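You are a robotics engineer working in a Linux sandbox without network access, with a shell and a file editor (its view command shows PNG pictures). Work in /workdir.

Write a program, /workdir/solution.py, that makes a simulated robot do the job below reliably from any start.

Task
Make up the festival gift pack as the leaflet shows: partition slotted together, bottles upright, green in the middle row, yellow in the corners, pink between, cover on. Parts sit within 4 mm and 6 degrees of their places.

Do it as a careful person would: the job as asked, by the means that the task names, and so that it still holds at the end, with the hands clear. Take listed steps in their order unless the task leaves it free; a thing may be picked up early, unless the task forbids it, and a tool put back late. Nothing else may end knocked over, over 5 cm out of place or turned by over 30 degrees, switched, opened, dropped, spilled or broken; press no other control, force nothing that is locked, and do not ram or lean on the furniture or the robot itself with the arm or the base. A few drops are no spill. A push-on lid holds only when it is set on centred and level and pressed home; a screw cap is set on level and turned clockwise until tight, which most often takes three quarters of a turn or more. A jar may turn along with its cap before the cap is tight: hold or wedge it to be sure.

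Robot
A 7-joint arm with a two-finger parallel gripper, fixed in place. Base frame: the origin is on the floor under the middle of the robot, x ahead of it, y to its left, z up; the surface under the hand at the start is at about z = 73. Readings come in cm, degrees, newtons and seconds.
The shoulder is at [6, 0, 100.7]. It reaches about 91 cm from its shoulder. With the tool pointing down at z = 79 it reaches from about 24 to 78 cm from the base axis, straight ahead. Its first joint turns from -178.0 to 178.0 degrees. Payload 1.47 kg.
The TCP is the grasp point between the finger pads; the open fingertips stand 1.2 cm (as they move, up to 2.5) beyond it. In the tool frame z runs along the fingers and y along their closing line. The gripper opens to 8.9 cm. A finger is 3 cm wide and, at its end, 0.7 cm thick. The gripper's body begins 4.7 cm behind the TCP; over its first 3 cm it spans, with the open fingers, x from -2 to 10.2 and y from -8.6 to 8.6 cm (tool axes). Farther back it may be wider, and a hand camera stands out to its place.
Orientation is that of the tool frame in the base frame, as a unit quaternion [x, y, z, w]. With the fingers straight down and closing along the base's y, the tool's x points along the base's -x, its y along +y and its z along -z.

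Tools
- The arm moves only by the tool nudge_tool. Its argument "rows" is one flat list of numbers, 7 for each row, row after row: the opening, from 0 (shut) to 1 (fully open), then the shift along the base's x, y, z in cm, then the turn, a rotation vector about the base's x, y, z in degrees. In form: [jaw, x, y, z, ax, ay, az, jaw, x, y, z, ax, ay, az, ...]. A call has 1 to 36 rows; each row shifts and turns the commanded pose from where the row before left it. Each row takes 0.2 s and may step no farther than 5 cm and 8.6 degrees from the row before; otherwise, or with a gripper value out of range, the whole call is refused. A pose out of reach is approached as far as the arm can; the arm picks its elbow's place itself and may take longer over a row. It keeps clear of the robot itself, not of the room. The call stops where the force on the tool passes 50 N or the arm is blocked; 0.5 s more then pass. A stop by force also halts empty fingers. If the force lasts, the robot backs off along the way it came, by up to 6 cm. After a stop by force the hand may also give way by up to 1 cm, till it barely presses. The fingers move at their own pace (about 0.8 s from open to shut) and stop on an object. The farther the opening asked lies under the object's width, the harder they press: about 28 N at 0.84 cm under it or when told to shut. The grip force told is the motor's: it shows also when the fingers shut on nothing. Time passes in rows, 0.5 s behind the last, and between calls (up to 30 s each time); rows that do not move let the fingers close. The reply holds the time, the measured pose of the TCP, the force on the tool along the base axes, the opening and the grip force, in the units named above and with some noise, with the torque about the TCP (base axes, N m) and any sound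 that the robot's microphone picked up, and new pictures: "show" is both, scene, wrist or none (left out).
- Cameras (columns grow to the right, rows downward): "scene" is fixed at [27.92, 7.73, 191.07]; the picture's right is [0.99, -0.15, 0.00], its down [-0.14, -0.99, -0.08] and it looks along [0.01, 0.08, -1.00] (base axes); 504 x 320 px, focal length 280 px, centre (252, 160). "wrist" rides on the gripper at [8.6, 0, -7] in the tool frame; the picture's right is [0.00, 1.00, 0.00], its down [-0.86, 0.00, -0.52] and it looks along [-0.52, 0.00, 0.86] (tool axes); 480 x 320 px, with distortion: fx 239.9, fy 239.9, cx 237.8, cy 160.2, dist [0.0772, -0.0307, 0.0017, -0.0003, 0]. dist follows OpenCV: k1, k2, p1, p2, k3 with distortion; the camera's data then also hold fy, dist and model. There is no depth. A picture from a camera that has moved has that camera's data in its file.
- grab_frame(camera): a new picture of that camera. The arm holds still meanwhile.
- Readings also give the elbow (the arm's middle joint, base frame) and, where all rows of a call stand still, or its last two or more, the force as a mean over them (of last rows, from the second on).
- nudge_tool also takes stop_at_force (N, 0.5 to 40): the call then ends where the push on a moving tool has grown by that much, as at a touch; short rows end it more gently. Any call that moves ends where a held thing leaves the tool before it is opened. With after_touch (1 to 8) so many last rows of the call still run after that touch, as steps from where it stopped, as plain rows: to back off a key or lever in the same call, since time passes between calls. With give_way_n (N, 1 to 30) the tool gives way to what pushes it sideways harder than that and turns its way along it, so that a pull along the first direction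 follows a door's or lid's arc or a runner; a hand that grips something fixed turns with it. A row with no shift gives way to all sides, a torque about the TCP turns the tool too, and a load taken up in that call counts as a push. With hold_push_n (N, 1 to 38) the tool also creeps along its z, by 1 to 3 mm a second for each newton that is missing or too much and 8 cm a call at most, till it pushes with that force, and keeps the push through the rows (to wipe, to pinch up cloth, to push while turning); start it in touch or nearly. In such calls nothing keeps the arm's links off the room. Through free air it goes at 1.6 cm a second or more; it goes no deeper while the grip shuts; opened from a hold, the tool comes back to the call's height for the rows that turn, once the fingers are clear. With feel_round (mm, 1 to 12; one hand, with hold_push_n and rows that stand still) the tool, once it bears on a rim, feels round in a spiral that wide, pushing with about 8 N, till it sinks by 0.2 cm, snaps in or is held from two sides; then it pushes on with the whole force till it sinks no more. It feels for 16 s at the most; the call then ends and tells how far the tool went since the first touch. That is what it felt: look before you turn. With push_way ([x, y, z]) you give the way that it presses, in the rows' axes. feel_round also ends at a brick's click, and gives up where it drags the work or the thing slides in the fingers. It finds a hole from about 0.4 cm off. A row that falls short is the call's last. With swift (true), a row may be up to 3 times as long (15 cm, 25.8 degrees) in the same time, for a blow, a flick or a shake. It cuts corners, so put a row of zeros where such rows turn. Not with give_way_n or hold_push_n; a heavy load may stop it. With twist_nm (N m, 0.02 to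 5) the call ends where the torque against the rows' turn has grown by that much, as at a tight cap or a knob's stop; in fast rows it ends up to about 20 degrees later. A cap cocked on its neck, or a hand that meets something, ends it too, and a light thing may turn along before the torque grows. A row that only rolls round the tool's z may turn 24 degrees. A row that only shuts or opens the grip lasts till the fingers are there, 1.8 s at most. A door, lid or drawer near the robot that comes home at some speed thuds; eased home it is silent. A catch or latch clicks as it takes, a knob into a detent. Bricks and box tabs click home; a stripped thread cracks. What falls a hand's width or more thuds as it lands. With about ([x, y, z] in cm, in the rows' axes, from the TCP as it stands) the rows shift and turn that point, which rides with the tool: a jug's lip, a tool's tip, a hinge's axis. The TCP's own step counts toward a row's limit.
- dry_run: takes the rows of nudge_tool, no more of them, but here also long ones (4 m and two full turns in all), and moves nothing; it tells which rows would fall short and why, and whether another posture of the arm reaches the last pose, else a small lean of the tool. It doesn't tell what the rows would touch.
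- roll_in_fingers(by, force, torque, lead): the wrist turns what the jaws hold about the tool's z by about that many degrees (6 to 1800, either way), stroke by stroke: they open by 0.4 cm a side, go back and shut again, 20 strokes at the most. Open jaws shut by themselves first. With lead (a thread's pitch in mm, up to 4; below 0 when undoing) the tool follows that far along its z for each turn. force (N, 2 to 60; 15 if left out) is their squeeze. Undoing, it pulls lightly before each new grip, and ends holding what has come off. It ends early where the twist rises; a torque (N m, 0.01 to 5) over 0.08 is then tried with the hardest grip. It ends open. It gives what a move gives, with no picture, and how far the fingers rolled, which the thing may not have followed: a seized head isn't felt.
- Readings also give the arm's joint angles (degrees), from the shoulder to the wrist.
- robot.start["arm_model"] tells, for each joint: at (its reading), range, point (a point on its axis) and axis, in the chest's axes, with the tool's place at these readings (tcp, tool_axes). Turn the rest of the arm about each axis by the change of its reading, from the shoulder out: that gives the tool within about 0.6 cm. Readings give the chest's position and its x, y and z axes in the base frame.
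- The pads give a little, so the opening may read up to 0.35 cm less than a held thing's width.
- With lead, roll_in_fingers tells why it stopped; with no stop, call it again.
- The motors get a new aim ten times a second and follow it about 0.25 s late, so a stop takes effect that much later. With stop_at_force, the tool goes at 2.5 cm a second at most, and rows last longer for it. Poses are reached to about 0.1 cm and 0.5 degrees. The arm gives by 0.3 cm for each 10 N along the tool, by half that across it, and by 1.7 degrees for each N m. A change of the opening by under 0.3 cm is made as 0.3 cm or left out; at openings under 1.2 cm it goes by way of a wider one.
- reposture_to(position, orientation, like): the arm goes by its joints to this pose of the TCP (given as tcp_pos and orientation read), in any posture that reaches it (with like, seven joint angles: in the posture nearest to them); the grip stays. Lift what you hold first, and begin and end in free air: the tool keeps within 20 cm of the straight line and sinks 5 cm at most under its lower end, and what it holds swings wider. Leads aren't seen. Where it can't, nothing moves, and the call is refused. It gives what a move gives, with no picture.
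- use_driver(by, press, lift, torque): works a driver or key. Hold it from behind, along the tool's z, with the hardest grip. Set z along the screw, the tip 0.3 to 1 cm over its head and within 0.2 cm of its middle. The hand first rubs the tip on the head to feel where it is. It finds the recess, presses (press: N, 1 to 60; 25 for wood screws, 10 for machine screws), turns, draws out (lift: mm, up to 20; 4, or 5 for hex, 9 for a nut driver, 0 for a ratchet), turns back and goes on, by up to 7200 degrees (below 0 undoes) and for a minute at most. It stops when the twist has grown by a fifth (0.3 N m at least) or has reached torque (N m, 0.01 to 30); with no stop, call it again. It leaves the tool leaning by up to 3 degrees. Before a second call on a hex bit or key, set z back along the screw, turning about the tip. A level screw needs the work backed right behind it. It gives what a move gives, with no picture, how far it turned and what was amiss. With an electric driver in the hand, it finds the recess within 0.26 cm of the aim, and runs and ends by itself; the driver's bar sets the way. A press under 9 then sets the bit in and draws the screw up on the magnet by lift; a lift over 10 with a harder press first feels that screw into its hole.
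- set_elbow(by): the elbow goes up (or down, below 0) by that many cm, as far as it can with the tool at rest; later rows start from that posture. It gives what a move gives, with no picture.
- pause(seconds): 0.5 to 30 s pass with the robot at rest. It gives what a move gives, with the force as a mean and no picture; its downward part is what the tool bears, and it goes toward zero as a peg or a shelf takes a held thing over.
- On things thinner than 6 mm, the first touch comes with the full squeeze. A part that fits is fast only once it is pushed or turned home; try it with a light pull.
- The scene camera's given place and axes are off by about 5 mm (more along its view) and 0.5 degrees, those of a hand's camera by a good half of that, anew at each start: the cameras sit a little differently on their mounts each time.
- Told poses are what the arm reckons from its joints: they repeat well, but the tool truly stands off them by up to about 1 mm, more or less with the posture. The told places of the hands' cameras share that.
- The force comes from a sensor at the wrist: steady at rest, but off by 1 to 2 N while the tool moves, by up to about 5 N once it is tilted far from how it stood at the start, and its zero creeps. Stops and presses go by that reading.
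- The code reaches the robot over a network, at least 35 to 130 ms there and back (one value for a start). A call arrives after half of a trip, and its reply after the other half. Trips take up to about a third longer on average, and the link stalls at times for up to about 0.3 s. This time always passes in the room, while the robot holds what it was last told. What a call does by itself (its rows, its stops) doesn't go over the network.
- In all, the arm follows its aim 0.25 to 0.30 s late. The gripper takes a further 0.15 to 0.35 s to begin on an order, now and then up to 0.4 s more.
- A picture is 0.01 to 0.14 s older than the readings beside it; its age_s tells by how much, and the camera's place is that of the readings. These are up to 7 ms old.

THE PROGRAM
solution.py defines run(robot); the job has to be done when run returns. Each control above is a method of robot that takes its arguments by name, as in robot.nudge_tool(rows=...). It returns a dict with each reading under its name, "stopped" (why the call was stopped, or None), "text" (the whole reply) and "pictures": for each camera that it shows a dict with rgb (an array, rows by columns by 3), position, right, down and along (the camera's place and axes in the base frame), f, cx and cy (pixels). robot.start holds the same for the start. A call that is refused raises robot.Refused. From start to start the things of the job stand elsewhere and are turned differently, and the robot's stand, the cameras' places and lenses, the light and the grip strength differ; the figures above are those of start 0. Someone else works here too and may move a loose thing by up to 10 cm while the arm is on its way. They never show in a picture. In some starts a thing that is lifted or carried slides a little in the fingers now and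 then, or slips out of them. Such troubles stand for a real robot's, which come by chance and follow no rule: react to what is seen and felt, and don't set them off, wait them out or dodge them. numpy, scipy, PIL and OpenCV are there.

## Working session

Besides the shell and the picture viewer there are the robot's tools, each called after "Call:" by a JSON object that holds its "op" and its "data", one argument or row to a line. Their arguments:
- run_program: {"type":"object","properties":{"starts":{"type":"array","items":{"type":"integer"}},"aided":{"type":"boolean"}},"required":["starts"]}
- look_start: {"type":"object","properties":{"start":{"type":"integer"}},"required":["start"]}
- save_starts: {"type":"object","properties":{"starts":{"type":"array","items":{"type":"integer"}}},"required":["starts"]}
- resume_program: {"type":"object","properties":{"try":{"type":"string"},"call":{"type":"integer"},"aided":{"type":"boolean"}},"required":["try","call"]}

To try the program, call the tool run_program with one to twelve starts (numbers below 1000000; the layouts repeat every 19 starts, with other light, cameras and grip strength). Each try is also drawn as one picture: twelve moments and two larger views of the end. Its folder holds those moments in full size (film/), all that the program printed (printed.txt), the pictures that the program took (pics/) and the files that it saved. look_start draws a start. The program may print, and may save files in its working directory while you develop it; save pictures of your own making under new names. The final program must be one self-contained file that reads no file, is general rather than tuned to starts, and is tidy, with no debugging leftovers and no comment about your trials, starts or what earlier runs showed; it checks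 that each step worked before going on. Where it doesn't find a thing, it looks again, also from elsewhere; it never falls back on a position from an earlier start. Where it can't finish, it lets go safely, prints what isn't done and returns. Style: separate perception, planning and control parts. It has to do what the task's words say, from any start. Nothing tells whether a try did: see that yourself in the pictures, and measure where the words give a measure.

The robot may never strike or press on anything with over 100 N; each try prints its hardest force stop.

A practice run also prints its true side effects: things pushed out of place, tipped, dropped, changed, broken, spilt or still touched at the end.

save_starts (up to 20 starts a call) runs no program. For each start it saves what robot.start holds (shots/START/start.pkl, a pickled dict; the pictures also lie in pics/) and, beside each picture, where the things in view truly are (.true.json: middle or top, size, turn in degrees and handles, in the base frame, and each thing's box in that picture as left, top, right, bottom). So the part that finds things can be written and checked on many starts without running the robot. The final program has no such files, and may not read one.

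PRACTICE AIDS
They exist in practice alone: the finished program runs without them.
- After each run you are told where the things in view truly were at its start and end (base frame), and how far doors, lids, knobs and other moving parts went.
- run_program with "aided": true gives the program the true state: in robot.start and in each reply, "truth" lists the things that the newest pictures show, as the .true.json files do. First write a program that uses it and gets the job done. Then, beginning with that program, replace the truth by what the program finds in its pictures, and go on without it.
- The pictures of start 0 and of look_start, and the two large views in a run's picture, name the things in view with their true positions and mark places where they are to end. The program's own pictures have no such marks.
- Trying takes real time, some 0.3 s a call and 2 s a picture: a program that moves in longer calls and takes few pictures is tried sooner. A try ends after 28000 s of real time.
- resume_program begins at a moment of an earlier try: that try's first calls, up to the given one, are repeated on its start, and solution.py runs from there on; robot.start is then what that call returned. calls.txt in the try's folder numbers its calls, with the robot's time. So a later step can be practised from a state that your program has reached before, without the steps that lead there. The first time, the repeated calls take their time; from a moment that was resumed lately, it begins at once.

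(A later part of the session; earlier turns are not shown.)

View /workdir/v/a.png

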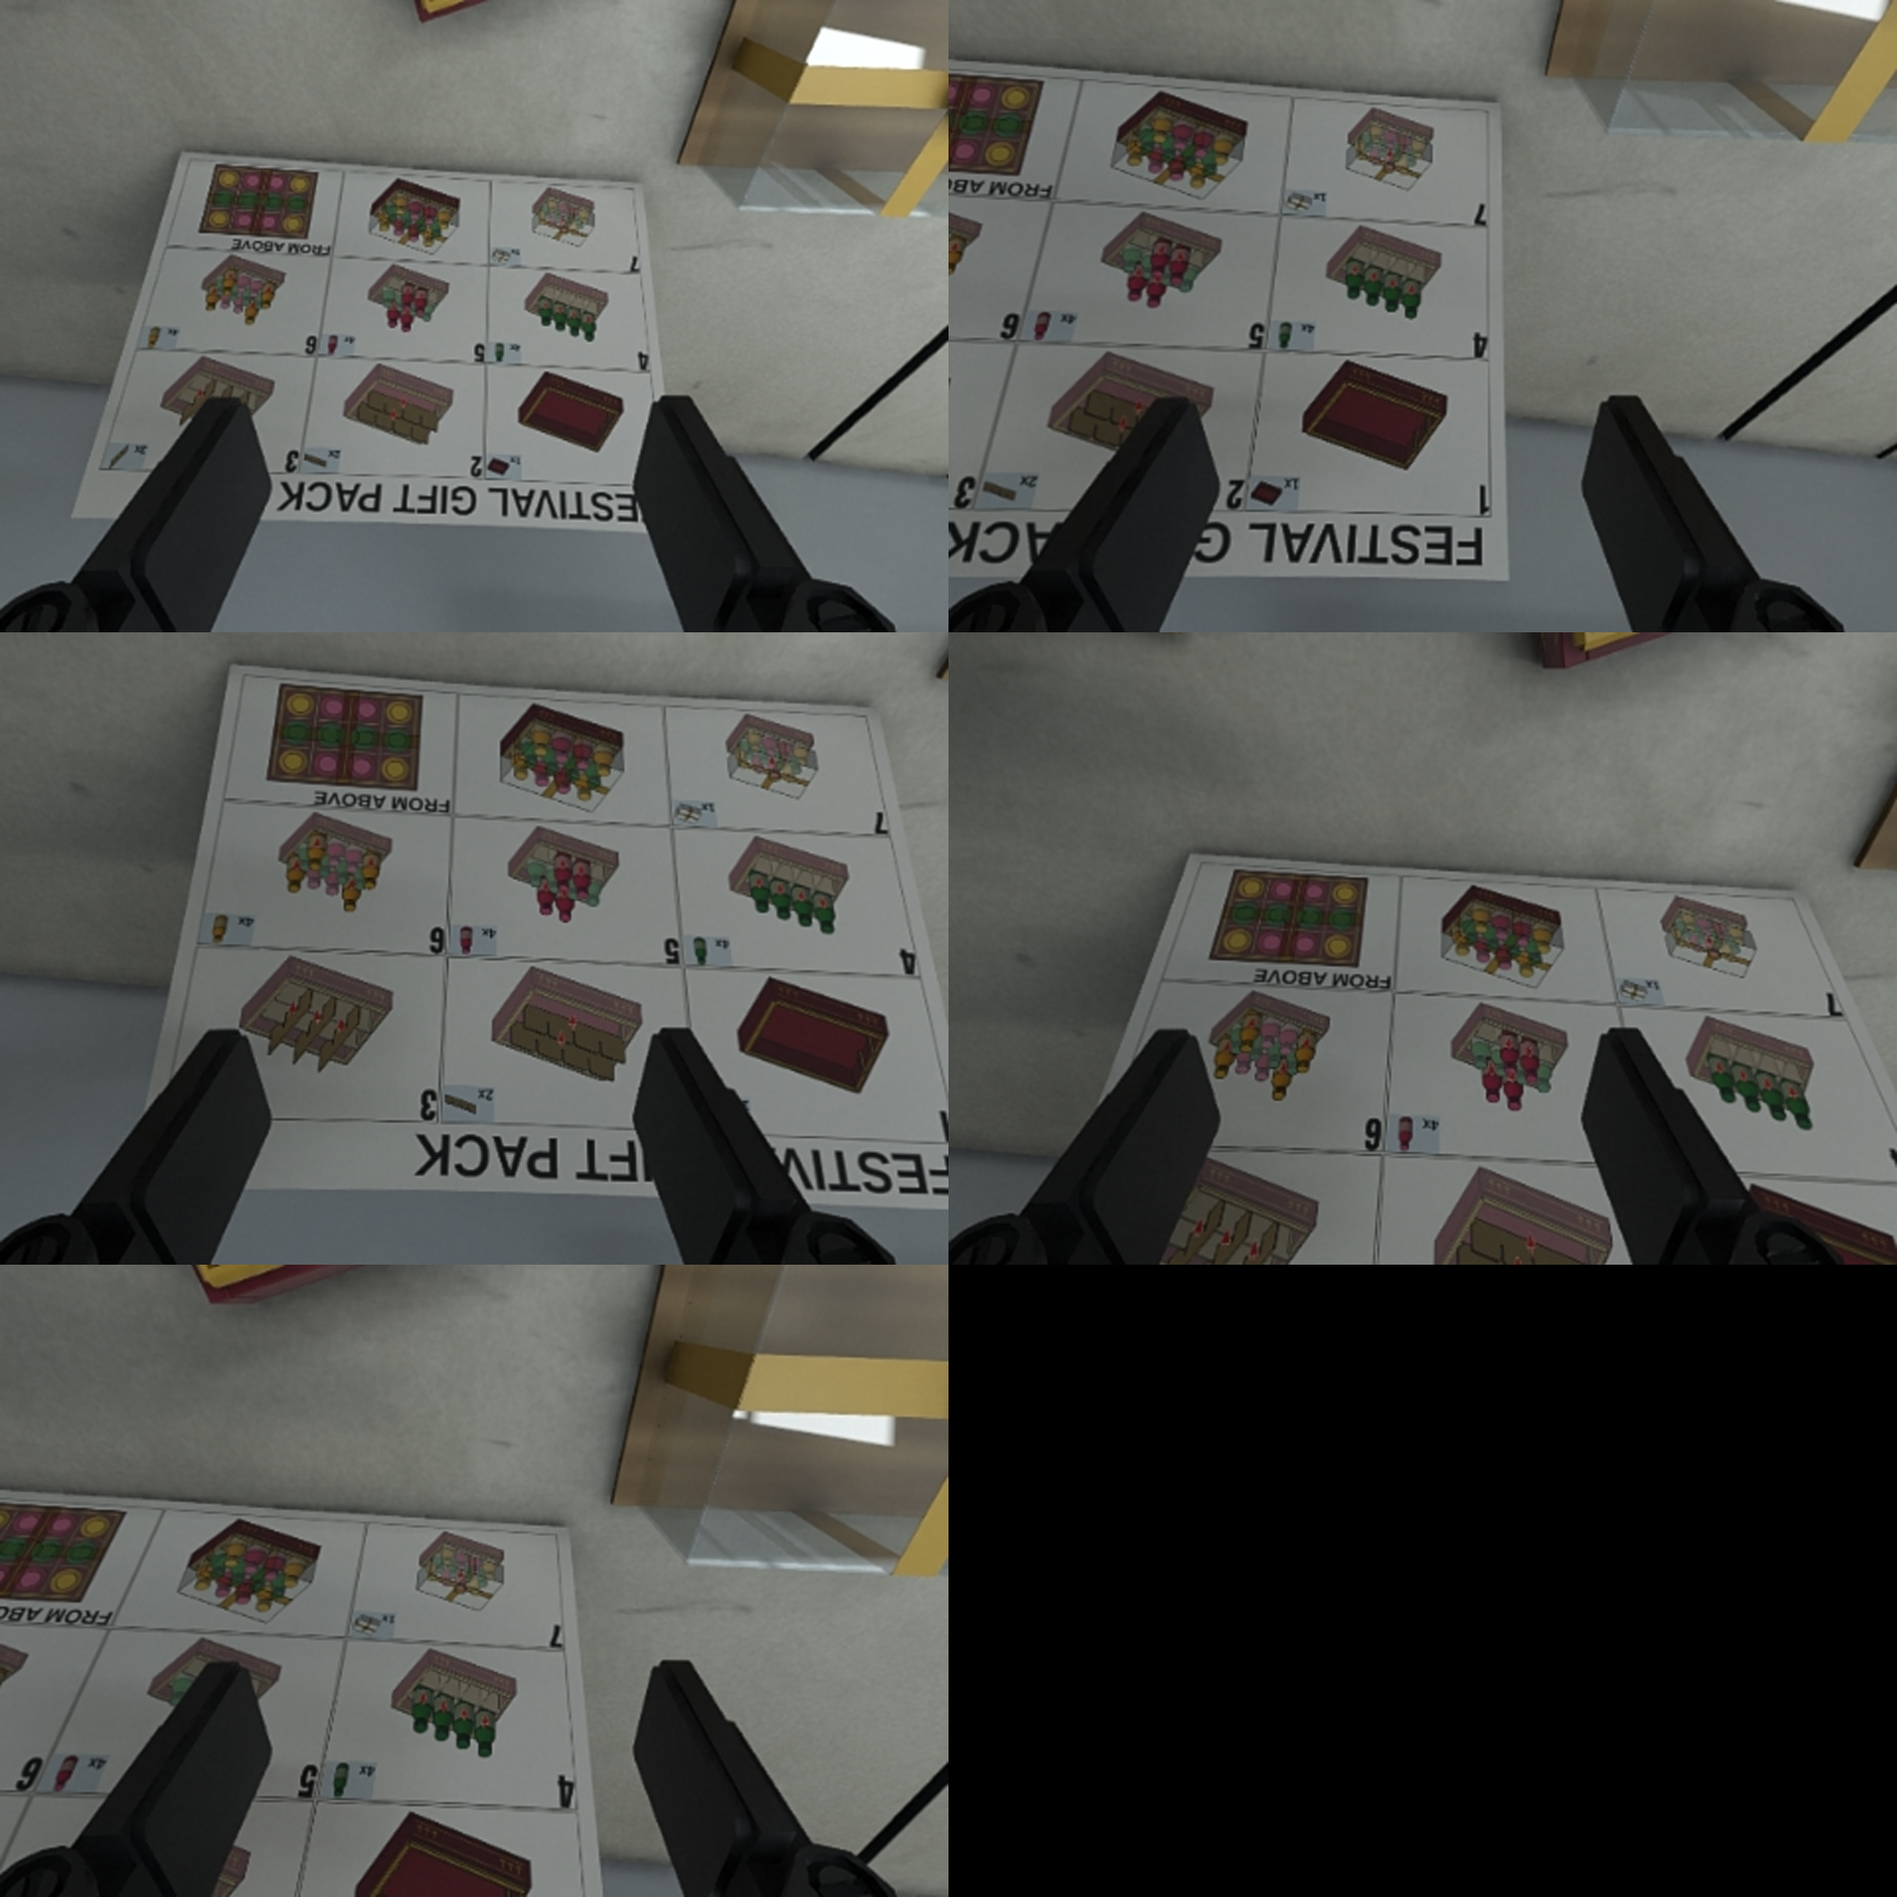

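View /workdir/v/b.png

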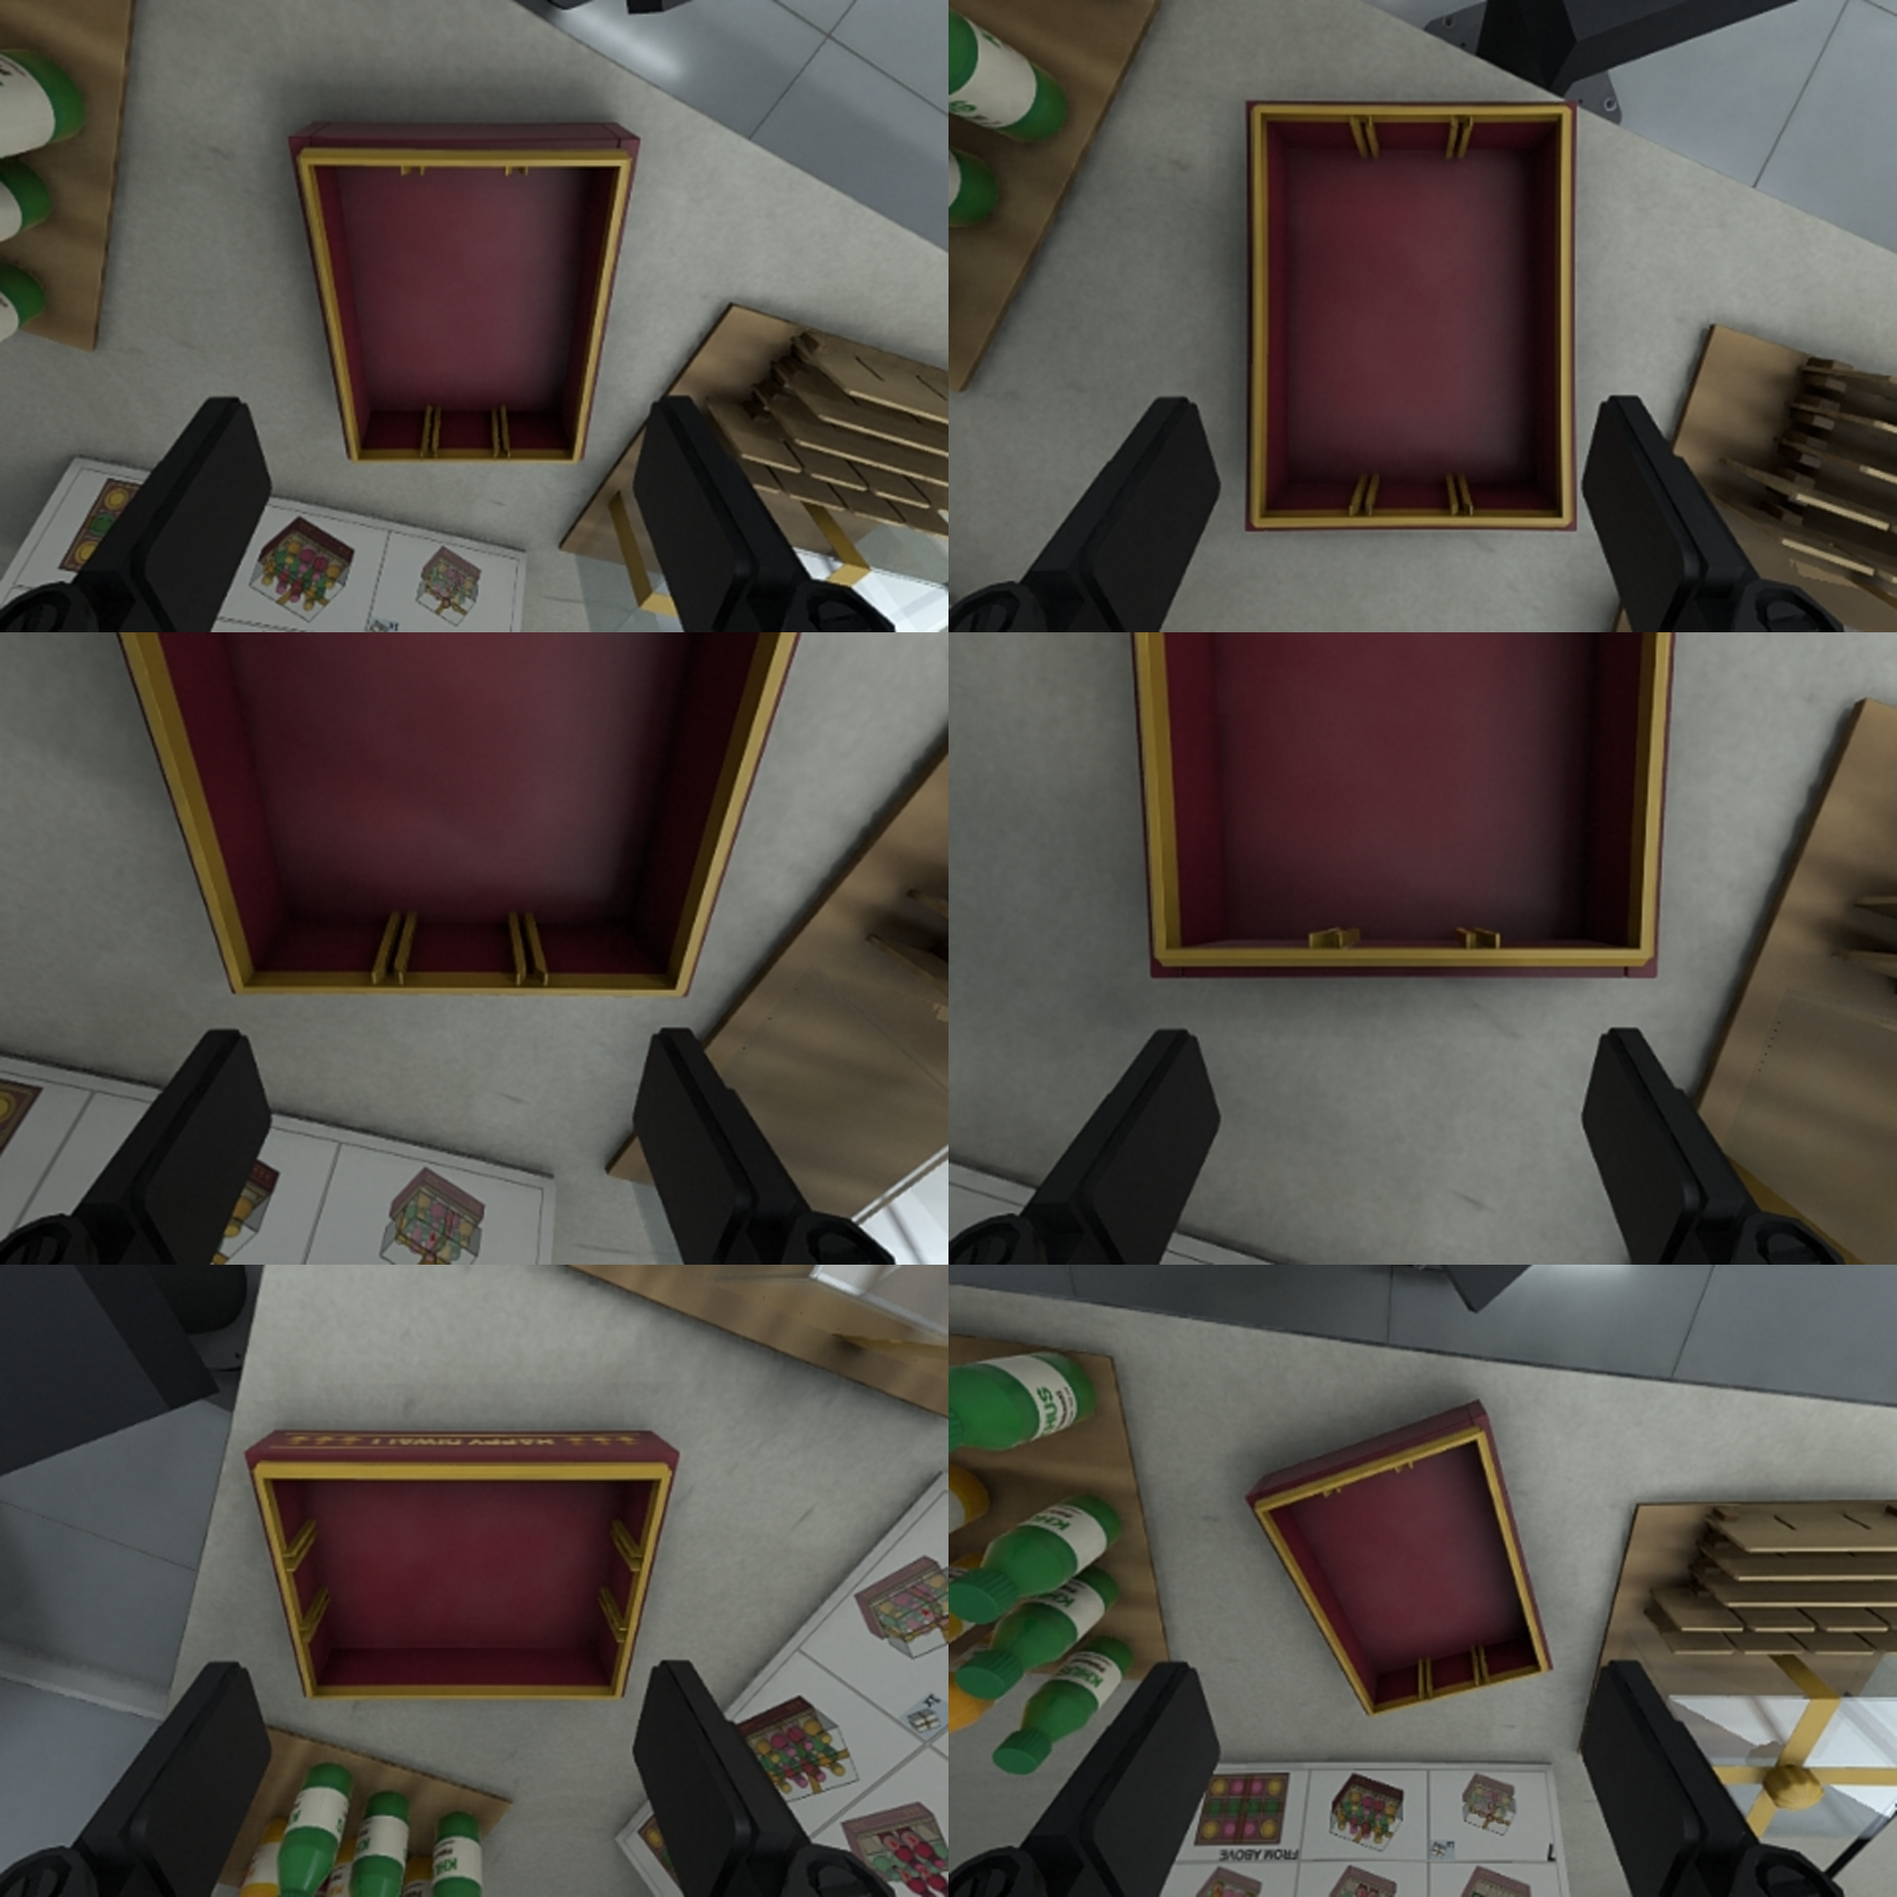

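View /workdir/v/c.png

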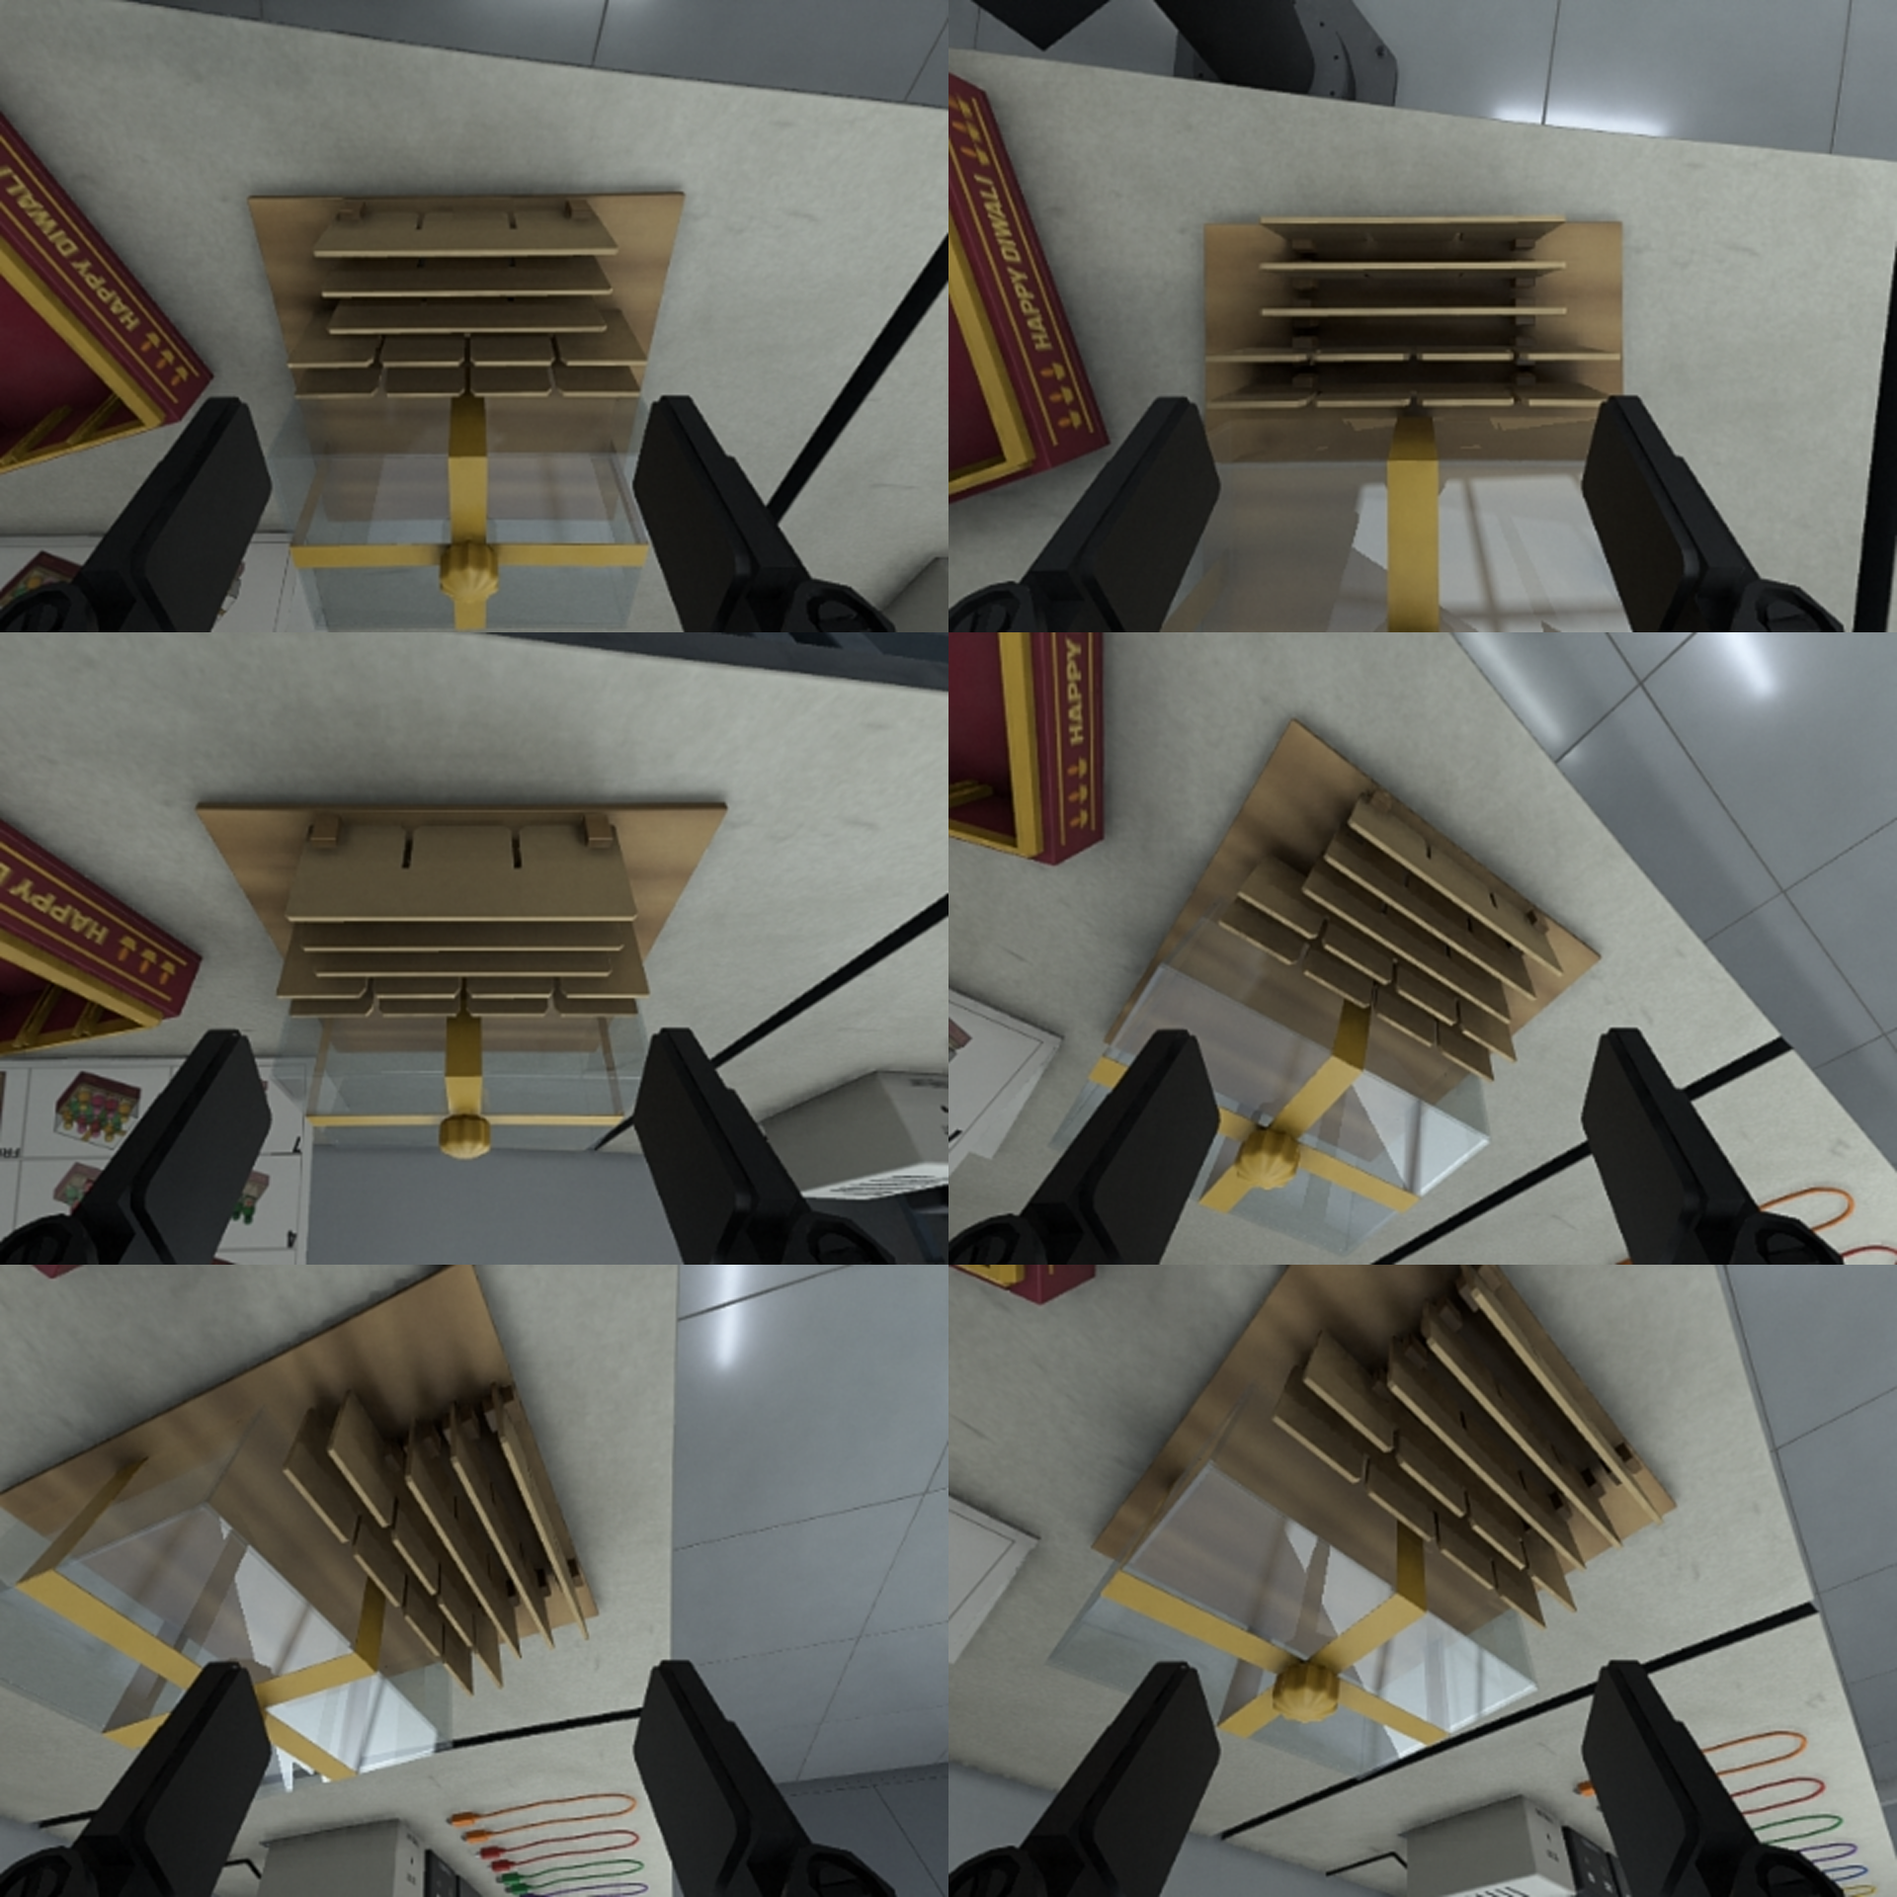

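```bash
cd /workdir; cat > crop.py <<'E'
import sys,cv2,numpy as np
def crop(f,x0,y0,x1,y1,s,gain=1.6):
    im=cv2.imread(f)[y0:y1,x0:x1]
    im=np.clip(im*gain,0,255).astype(np.uint8)
    return cv2.resize(im,None,fx=s,fy=s,interpolation=cv2.INTER_CUBIC)
def stack(ims,out):
    w=max(i.shape[1] for i in ims)
    cv2.imwrite(out,np.vstack([np.pad(i,((0,4),(0,w-i.shape[1]),(0,0))) for i in ims]))
E
python3 - <<'E'
from crop import *
P='runs/003_start0/pics/'
stack([crop(P+'020_wrist.png',100,130,300,195,7),crop(P+'022_wrist.png',90,135,290,185,7),crop(P+'034_wrist.png',130,80,330,200,7)],'v/a.png')
E
python3 - <<'E'
import pickle,numpy as np
from scipy.spatial.transform import Rotation as Rot
S=pickle.load(open('/workdir/runs/003_start0/shots.pkl','rb'))
print(S[0][1].keys(), S[0][1]['pictures'].keys()); print(S[0][1]['text'])
for n,r in S[:8]:
    p=r['pictures']['wrist']; R=Rot.from_quat(r['orientation'])
    print(n,R.inv().apply(p['position']-np.array(r['tcp_pos'])).round(3),R.inv().apply(p['along']).round(4),R.inv().apply(p['right']).round(4),r['orientation'],p['position'],p['along'],p['age_s'])
for i in range(19):
    r=pickle.load(open(f'/workdir/shots/{i}/start.pkl','rb'));p=r['pictures']['wrist']; R=Rot.from_quat(r['orientation'])
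    print(i,R.inv().apply(p['position']-np.array(r['tcp_pos'])).round(3),R.inv().apply(p['along']).round(4),R.inv().apply(p['right']).round(4),p['cx'],p['cy'],p['dist'],r['chest position'])
E
```

```text
dict_keys(['stopped', 'text', 'taken', 'truth', 'pictures']) dict_keys(['wrist'])
takenTraceback (most recent call last):
  File "<stdin>", line 6, in <module>
KeyError: 'orientation'
```

View /workdir/v/a.png

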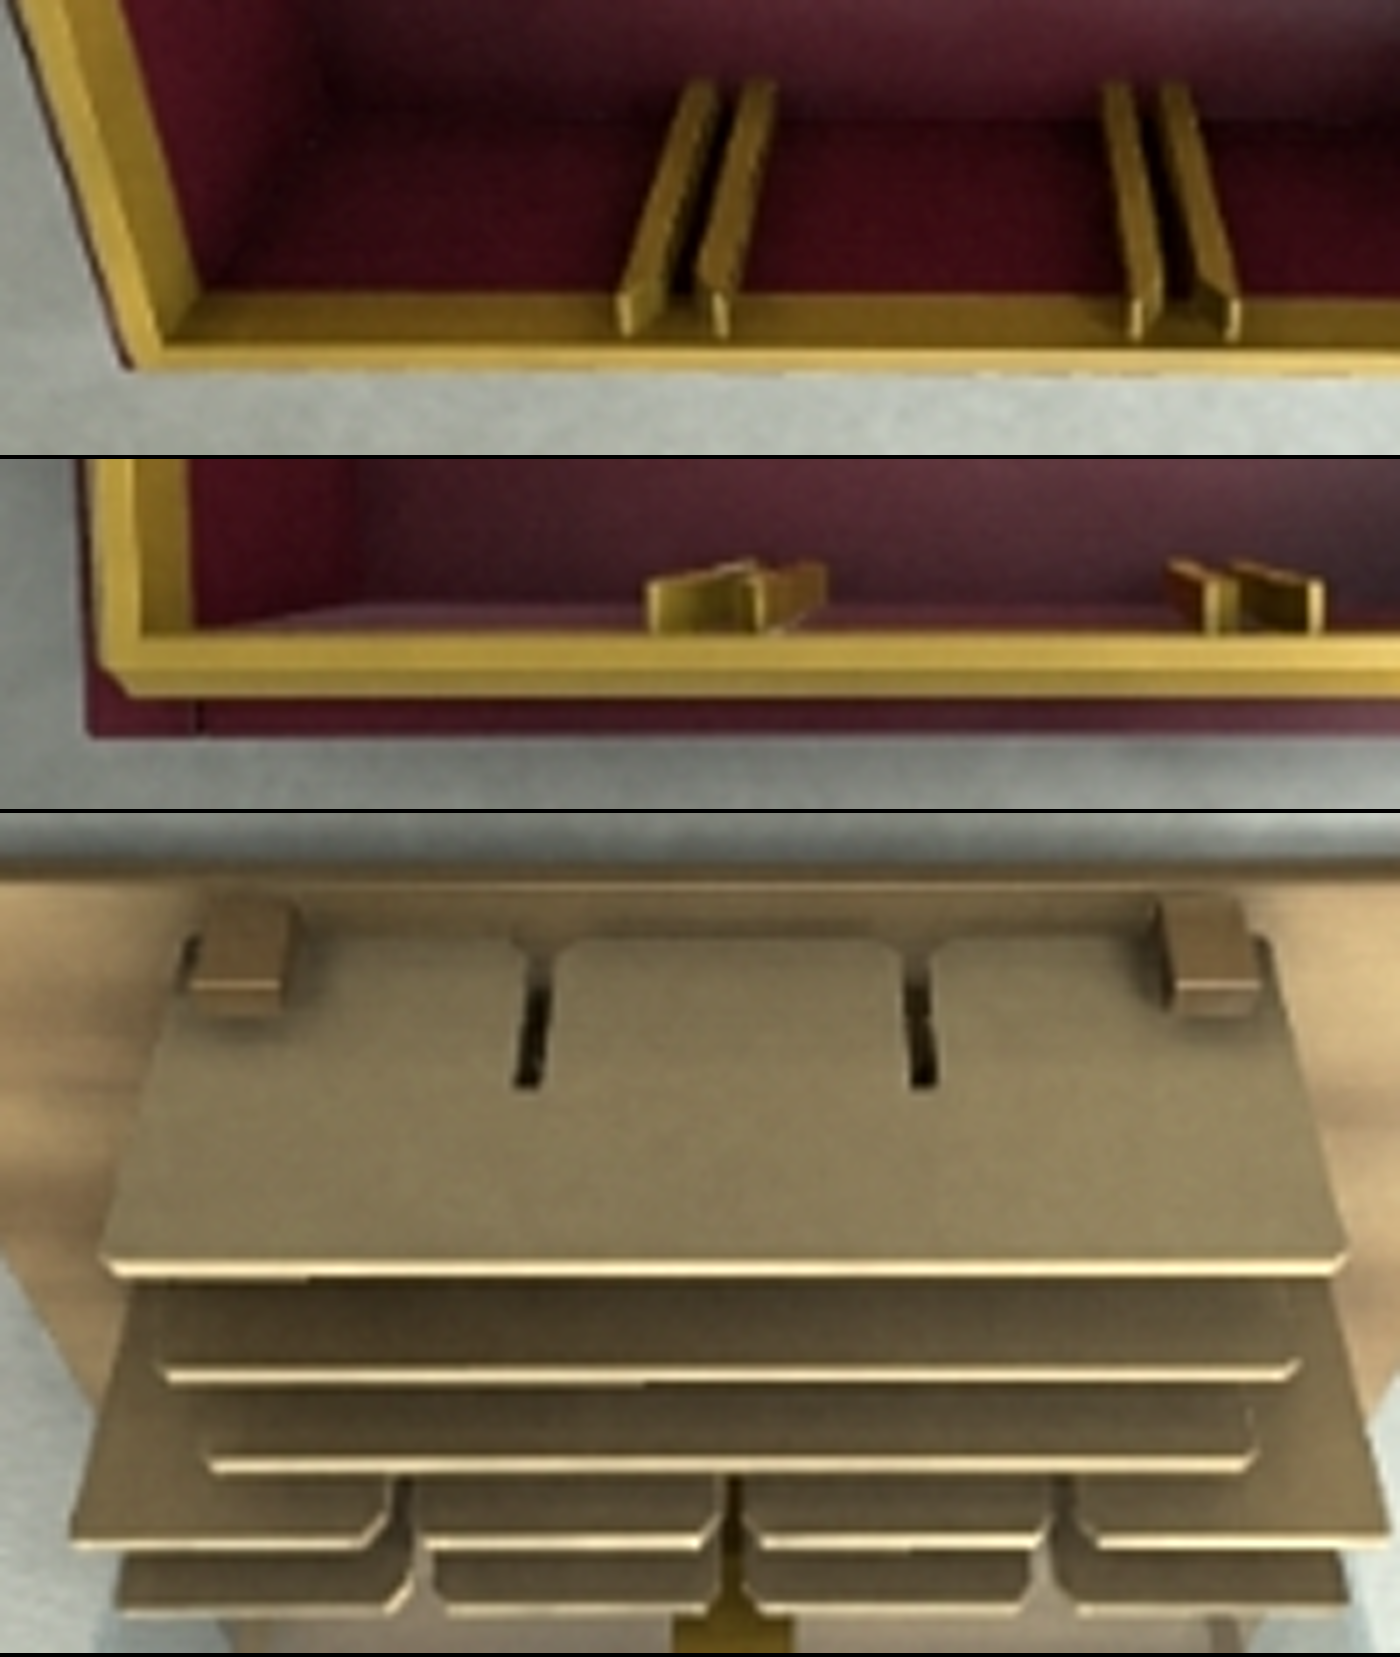

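```bash
cd /workdir; python3 - <<'E'
import pickle,numpy as np
from scipy.spatial.transform import Rotation as Rot
S=pickle.load(open('/workdir/runs/003_start0/shots.pkl','rb'))
for n,r in S[:3]:
    p=r['pictures']['wrist']; print({k:v for k,v in p.items() if k!='rgb'}, r['taken'])
for i in range(19):
    r=pickle.load(open(f'/workdir/shots/{i}/start.pkl','rb'));p=r['pictures']['wrist']; R=Rot.from_quat(r['orientation'])
    print(i,R.inv().apply(p['position']-np.array(r['tcp_pos'])).round(3),R.inv().apply(p['along']).round(4),R.inv().apply(p['right']).round(4),p['cx'],p['cy'],p['dist'],r['chest position'],r['joint angles'],r['pictures']['scene'].get('dist'),r['pictures']['scene']['rgb'].shape)
E
sed -n 3,8p runs/003_start0/printed.txt | cut -c1-100; grep -n -A16 -m1 'time_s' runs/003_start0/printed.txt | cut -c1-250
```

```text
{'position': array([ 37.55,  38.74, 116.12]), 'right': array([-0.8187,  0.5742, -0.0013]), 'down': array([0.4388, 0.6272, 0.6435]), 'along': array([ 0.3704,  0.5262, -0.7655]), 'f': 239.9, 'cx': 237.8, 'cy': 160.2, 'fy': 239.9, 'dist': array([ 0.0772, -0.0307,  0.0017, -0.0003,  0.    ]), 'model': 'radial', 'age_s': 0.132} 
{'position': array([ 32.66,  49.68, 107.71]), 'right': array([-0.8189,  0.5741,  0.0012]), 'down': array([0.4058, 0.5774, 0.7085]), 'along': array([ 0.406 ,  0.5806, -0.7057]), 'f': 239.9, 'cx': 237.8, 'cy': 160.2, 'fy': 239.9, 'dist': array([ 0.0772, -0.0307,  0.0017, -0.0003,  0.    ]), 'model': 'radial', 'age_s': 0.115} 
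{'position': array([ 50.74,  38.65, 107.72]), 'right': array([-0.8186,  0.5744,  0.0013]), 'down': array([0.4056, 0.5766, 0.7093]), 'along': array([ 0.4066,  0.5812, -0.7049]), 'f': 239.9, 'cx': 237.8, 'cy': 160.2, 'fy': 239.9, 'dist': array([ 0.0772, -0.0307,  0.0017, -0.0003,  0.    ]), 'model': 'radial', 'age_s': 0.128} 
0 [ 8.58 -0.08 -6.98] [-0.5167  0.0012  0.8562] [ 1.0e-04  1.0e+00 -1.3e-03] 237.8 160.2 [ 0.0772 -0.0307  0.0017 -0.0003  0.    ] [0.01, -0.03, 100.69] [67.9, -16.8, -33.9, 116.9, -9.5, 77.4, -142.8] None (320, 504, 3)
1 [ 8.57  -0.051 -6.94 ] [-5.183e-01  8.000e-04  8.552e-01] [ 9.e-04  1.e+00 -5.e-04] 237.8 160.2 [ 0.0772 -0.0307  0.0017 -0.0003  0.    ] [0.0, -0.01, 100.7] [93.2, -40.7, -64.6, 124.9, -37.1, 78.2, -135.9] None (320, 504, 3)
2 [ 8.54  -0.033 -7.   ] [-0.516  -0.0011  0.8566] [-9.e-04  1.e+00  7.e-04] 237.8 160.2 [ 0.0772 -0.0307  0.0017 -0.0003  0.    ] [-0.01, 0.01, 100.68] [-26.5, -0.4, 0.3, 111.6, 0.0, 68.9, 153.8] None (320, 504, 3)
3 [ 8.63 -0.07 -6.99] [-0.5162 -0.0015  0.8565] [3.0e-04 1.0e+00 1.9e-03] 237.8 160.2 [ 0.0772 -0.0307  0.0017 -0.0003  0.    ] [0.01, 0.01, 100.71] [79.4, -20.9, -0.4, 117.1, -0.2, 83.8, -101.0] None (320, 504, 3)
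4 [ 8.524  0.04  -6.953] [-5.182e-01  1.000e-04  8.554e-01] [9.e-04 1.e+00 5.e-04] 237.8 160.2 [ 0.0772 -0.0307  0.0017 -0.0003  0.    ] [-0.01, -0.0, 100.71] [53.4, -19.3, -44.2, 127.5, -14.4, 67.3, -163.5] None (320, 504, 3)
5 [ 8.54 -0.02 -7.  ] [-0.5181  0.0013  0.8554] [-4.0e-04  1.0e+00 -1.8e-03] 237.8 160.2 [ 0.0772 -0.0307  0.0017 -0.0003  0.    ] [0.0, 0.0, 100.7] [62.9, -5.6, 2.5, 114.5, 0.2, 71.0, -114.7] None (320, 504, 3)
6 [ 8.684  0.083 -6.963] [-0.5182 -0.001   0.8554] [-3.e-04  1.e+00  1.e-03] 237.8 160.2 [ 0.0772 -0.0307  0.0017 -0.0003  0.    ] [0.0, 0.02, 100.68] [80.2, -22.2, 0.1, 135.0, 0.1, 67.3, -99.7] None (320, 504, 3)
7 [ 8.65   0.053 -6.99 ] [-0.5165  0.0011  0.8563] [ 4.0e-04  1.0e+00 -1.2e-03] 237.8 160.2 [ 0.0772 -0.0307  0.0017 -0.0003  0.    ] [0.01, 0.0, 100.69] [88.6, -44.3, -61.0, 118.3, -37.7, 87.6, -141.8] None (320, 504, 3)
8 [ 8.66  -0.079 -6.96 ] [-5.159e-01  2.000e-04  8.566e-01] [-3.e-04  1.e+00 -5.e-04] 237.8 160.2 [ 0.0772 -0.0307  0.0017 -0.0003  0.    ] [0.01, 0.0, 100.7] [69.1, -33.2, -31.3, 121.1, -16.6, 88.3, -137.6] None (320, 504, 3)
9 [ 8.56 -0.02 -7.  ] [-0.5184  0.001   0.8552] [ 8.e-04  1.e+00 -8.e-04] 237.8 160.2 [ 0.0772 -0.0307  0.0017 -0.0003  0.    ] [-0.01, -0.0, 100.69] [56.0, -39.6, -37.8, 126.2, -23.0, 87.2, -153.7] None (320, 504, 3)
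10 [ 8.59  0.07 -6.98] [-5.170e-01 -1.000e-04  8.559e-01] [7.e-04 1.e+00 6.e-04] 237.8 160.2 [ 0.0772 -0.0307  0.0017 -0.0003  0.    ] [0.0, -0.01, 100.69] [47.3, -25.9, 0.9, 132.1, 0.4, 73.8, -132.0] None (320, 504, 3)
11 [ 8.58  0.09 -6.99] [-5.171e-01  5.000e-04  8.559e-01] [1.2e-03 1.0e+00 1.0e-04] 237.8 160.2 [ 0.0772 -0.0307  0.0017 -0.0003  0.    ] [-0.01, -0.01, 100.71] [66.9, -0.5, 1.7, 108.9, 0.0, 71.6, -111.4] None (320, 504, 3)
12 [ 8.72  -0.014 -6.97 ] [-0.5164  0.0018  0.8563] [ 8.0e-04  1.0e+00 -1.6e-03] 237.8 160.2 [ 0.0772 -0.0307  0.0017 -0.0003  0.    ] [-0.02, -0.01, 100.69] [33.9, 2.1, 5.2, 109.6, -0.2, 68.4, -140.9] None (320, 504, 3)
13 [ 8.69 -0.04 -6.99] [-5.175e-01  2.000e-04  8.556e-01] [3.e-04 1.e+00 0.e+00] 237.8 160.2 [ 0.0772 -0.0307  0.0017 -0.0003  0.    ] [0.01, 0.01, 100.71] [40.3, 1.8, 2.2, 97.4, -0.1, 80.8, -137.5] None (320, 504, 3)
14 [ 8.704 -0.06  -6.973] [-0.5169  0.      0.856 ] [1.e-04 1.e+00 1.e-04] 237.8 160.2 [ 0.0772 -0.0307  0.0017 -0.0003  0.    ] [0.01, -0.0, 100.69] [85.4, 61.0, -117.2, 120.6, 51.3, 95.6, 135.6] None (320, 504, 3)
15 [ 8.69   0.087 -6.97 ] [-5.182e-01  1.000e-04  8.552e-01] [-3.e-04  1.e+00 -2.e-04] 237.8 160.2 [ 0.0772 -0.0307  0.0017 -0.0003  0.    ] [-0.01, -0.01, 100.68] [-34.8, -20.9, 5.0, 119.4, 1.8, 81.4, 149.5] None (320, 504, 3)
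16 [ 8.66  0.06 -6.95] [-0.5163  0.0013  0.8564] [ 2.0e-04  1.0e+00 -1.4e-03] 237.8 160.2 [ 0.0772 -0.0307  0.0017 -0.0003  0.    ] [-0.01, -0.0, 100.69] [79.7, -47.5, -52.6, 124.7, -35.9, 89.0, -141.0] None (320, 504, 3)
17 [ 8.67  -0.027 -6.99 ] [-0.5168 -0.0012  0.8562] [-1.e-03  1.e+00  8.e-04] 237.8 160.2 [ 0.0772 -0.0307  0.0017 -0.0003  0.    ] [-0.02, 0.01, 100.71] [97.7, -19.0, -60.8, 104.3, -16.5, 85.4, -140.1] None (320, 504, 3)
18 [ 8.71 -0.09 -6.95] [-5.17e-01 -1.00e-04  8.56e-01] [-1.1e-03  1.0e+00 -6.0e-04] 237.8 160.2 [ 0.0772 -0.0307  0.0017 -0.0003  0.    ] [-0.01, 0.01, 100.7] [43.5, 2.2, 1.6, 96.0, -0.1, 81.8, -134.9] None (320, 504, 3)
move [ 42  22 110] err [0.   0.01 0.02] rot 0.11 F [-0.1, 0.0, -0.2] T [0.01, 0.0, -0.01] gap 8.88 0
move [ 43.01  46.73 110.59] err [ 0.   -0.09  0.  ] rot 0.1 F [0.1, 0.8, 0.6] T [-0.13, 0.03, -0.01]
move [ 38.4   58.   103.07] err [-0.04 -0.02 -0.04] rot 0.16 F [-0.3, 0.8, 0.6] T [-0.13, -0.02, -0.
move [ 56.4   47.   103.07] err [ 0.07 -0.05  0.  ] rot 0.16 F [-0.3, 1.1, 0.7] T [-0.18, -0.02, -0.
move [54.25 44.64 97.81] err [ 0.   -0.04 -0.08] rot 0.08 F [-0.1, -0.2, 0.3] T [0.04, -0.02, -0.01]
move [38.25 55.64 97.81] err [-0.07 -0.05  0.01] rot 0.23 F [-0.2, 0.1, 0.1] T [-0.02, -0.04, 0.0] g
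2:['stopped', 'text', 'time_s', 'tcp_pos', 'orientation', 'wrist_force', 'torque', 'finger_gap', 'gripper_force', 'joint angles', 'elbow', 'chest position', 'chest axes', 'truth', 'pictures', 'arm_model']
3-move [ 42  22 110] err [0.   0.01 0.02] rot 0.11 F [-0.1, 0.0, -0.2] T [0.01, 0.0, -0.01] gap 8.88 0.0 t 1.0 q [68.9, -13.0, -32.6, 106.4, -7.0, 84.6, -142.5] None
4-move [ 43.01  46.73 110.59] err [ 0.   -0.09  0.  ] rot 0.1 F [0.1, 0.8, 0.6] T [-0.13, 0.03, -0.01] gap 8.88 0.0 t 3.6 q [21.0, 21.3, 40.6, 74.0, -14.5, 80.7, -175.2] None
5-move [ 38.4   58.   103.07] err [-0.04 -0.02 -0.04] rot 0.16 F [-0.3, 0.8, 0.6] T [-0.13, -0.02, -0.03] gap 8.88 0.1 t 5.5 q [34.4, 32.0, 39.1, 73.7, -24.2, 67.7, -161.5] None
6-move [ 56.4   47.   103.07] err [ 0.07 -0.05  0.  ] rot 0.16 F [-0.3, 1.1, 0.7] T [-0.18, -0.02, -0.04] gap 8.88 0.2 t 7.7 q [10.4, 46.3, 59.2, 61.7, -39.4, 76.2, -175.3] None
7-move [54.25 44.64 97.81] err [ 0.   -0.04 -0.08] rot 0.08 F [-0.1, -0.2, 0.3] T [0.04, -0.02, -0.01] gap 8.88 0.2 t 9.0 q [17.0, 54.2, 59.7, 52.0, -44.4, 93.2, -175.2] None
8-move [38.25 55.64 97.81] err [-0.07 -0.05  0.01] rot 0.23 F [-0.2, 0.1, 0.1] T [-0.02, -0.04, 0.0] gap 8.88 0.0 t 11.0 q [29.7, 50.5, 60.1, 59.8, -41.7, 90.3, -156.8] None
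9-move [28.73 26.63 96.41] err [ 0.   -0.   -0.05] rot 0.11 F [-0.3, 0.0, 0.1] T [0.0, -0.03, -0.01] gap 8.88 0.0 t 13.4 q [-59.5, 48.4, 123.2, 137.1, -39.9, 78.2, -166.2] None
10-move [32.52 37.64 93.56] err [ 0.04 -0.03 -0.01] rot 0.22 F [-0.3, -1.9, -0.7] T [0.2, -0.03, -0.02] gap 8.88 0.0 t 15.2 q [10.8, 47.9, 71.5, 84.8, -38.1, 110.3, -166.0] None
11-move [34.14 42.38 86.13] err [-0.   -0.05  0.01] rot 0.34 F [0.0, 0.1, 0.2] T [-0.01, 0.0, -0.01] gap 8.88 0.1 t 16.9 q [-9.7, 47.5, 79.3, 113.0, -51.9, 67.3, -160.2] None
12-move [35.73 46.99 84.87] err [-0.01 -0.03 -0.1 ] rot 0.37 F [0.0, -1.4, -0.6] T [0.15, 0.02, -0.04] gap 8.88 0.0 t 18.7 q [29.4, 62.0, 59.4, 63.8, -45.8, 104.6, -169.4] None
13-move [23.83 36.67 96.41] err [ 0.06  0.01 -0.08] rot 0.02 F [0.0, 0.1, 0.1] T [-0.01, 0.0, -0.01] gap 8.88 0.0 t 22.1 q [-48.6, 25.0, 119.5, 128.7, -23.6, 66.1, -77.6] None
14-move [ 23.9   24.63 103.27] err [ 0.1  -0.09 -0.1 ] rot 0.09 F [-0.1, 0.2, 0.2] T [-0.03, 0.0, 0.0] gap 8.88 0.1 t 24.8 q [-53.7, 60.1, 134.7, 133.7, -38.2, 95.6, -136.8] None
15-move [ 3.31 48.6  94.98] err [ 0.08 -0.07 -0.11] rot 0.31 F [0.3, 0.1, 0.2] T [-0.01, 0.04, 0.0] gap 8.88 0.0 t 27.5 q [21.2, 16.4, 77.3, 114.4, -17.7, 63.3, -125.5] None
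16-move [ 9.21 56.15 93.56] err [ 0.07 -0.02 -0.24] rot 0.18 F [-0.4, -1.8, -1.1] T [0.16, 0.01, -0.07] gap 8.88 0.1 t 29.3 q [56.3, 57.9, 54.0, 51.9, -21.1, 108.5, -133.1] None
17-move [ 0.37 44.85 90.  ] err [ 0.09  0.   -0.17] rot 0.19 F [-0.6, 1.9, 1.1] T [-0.31, -0.04, -0.1] gap 8.88 0.0 t 32.1 q [49.4, -10.3, 52.7, 142.0, -20.0, 30.4, -113.4] None
18-move [ 6.9  46.33 96.7 ] err [ 0.16  0.04 -0.17] rot 0.23 F [-0.3, 0.2, 0.1] T [-0.02, -0.03, -0.01] gap 8.88 0.1 t 35.8 q [173.8, -7.0, -82.7, 118.0, -7.7, 63.3, -175.2] None
```

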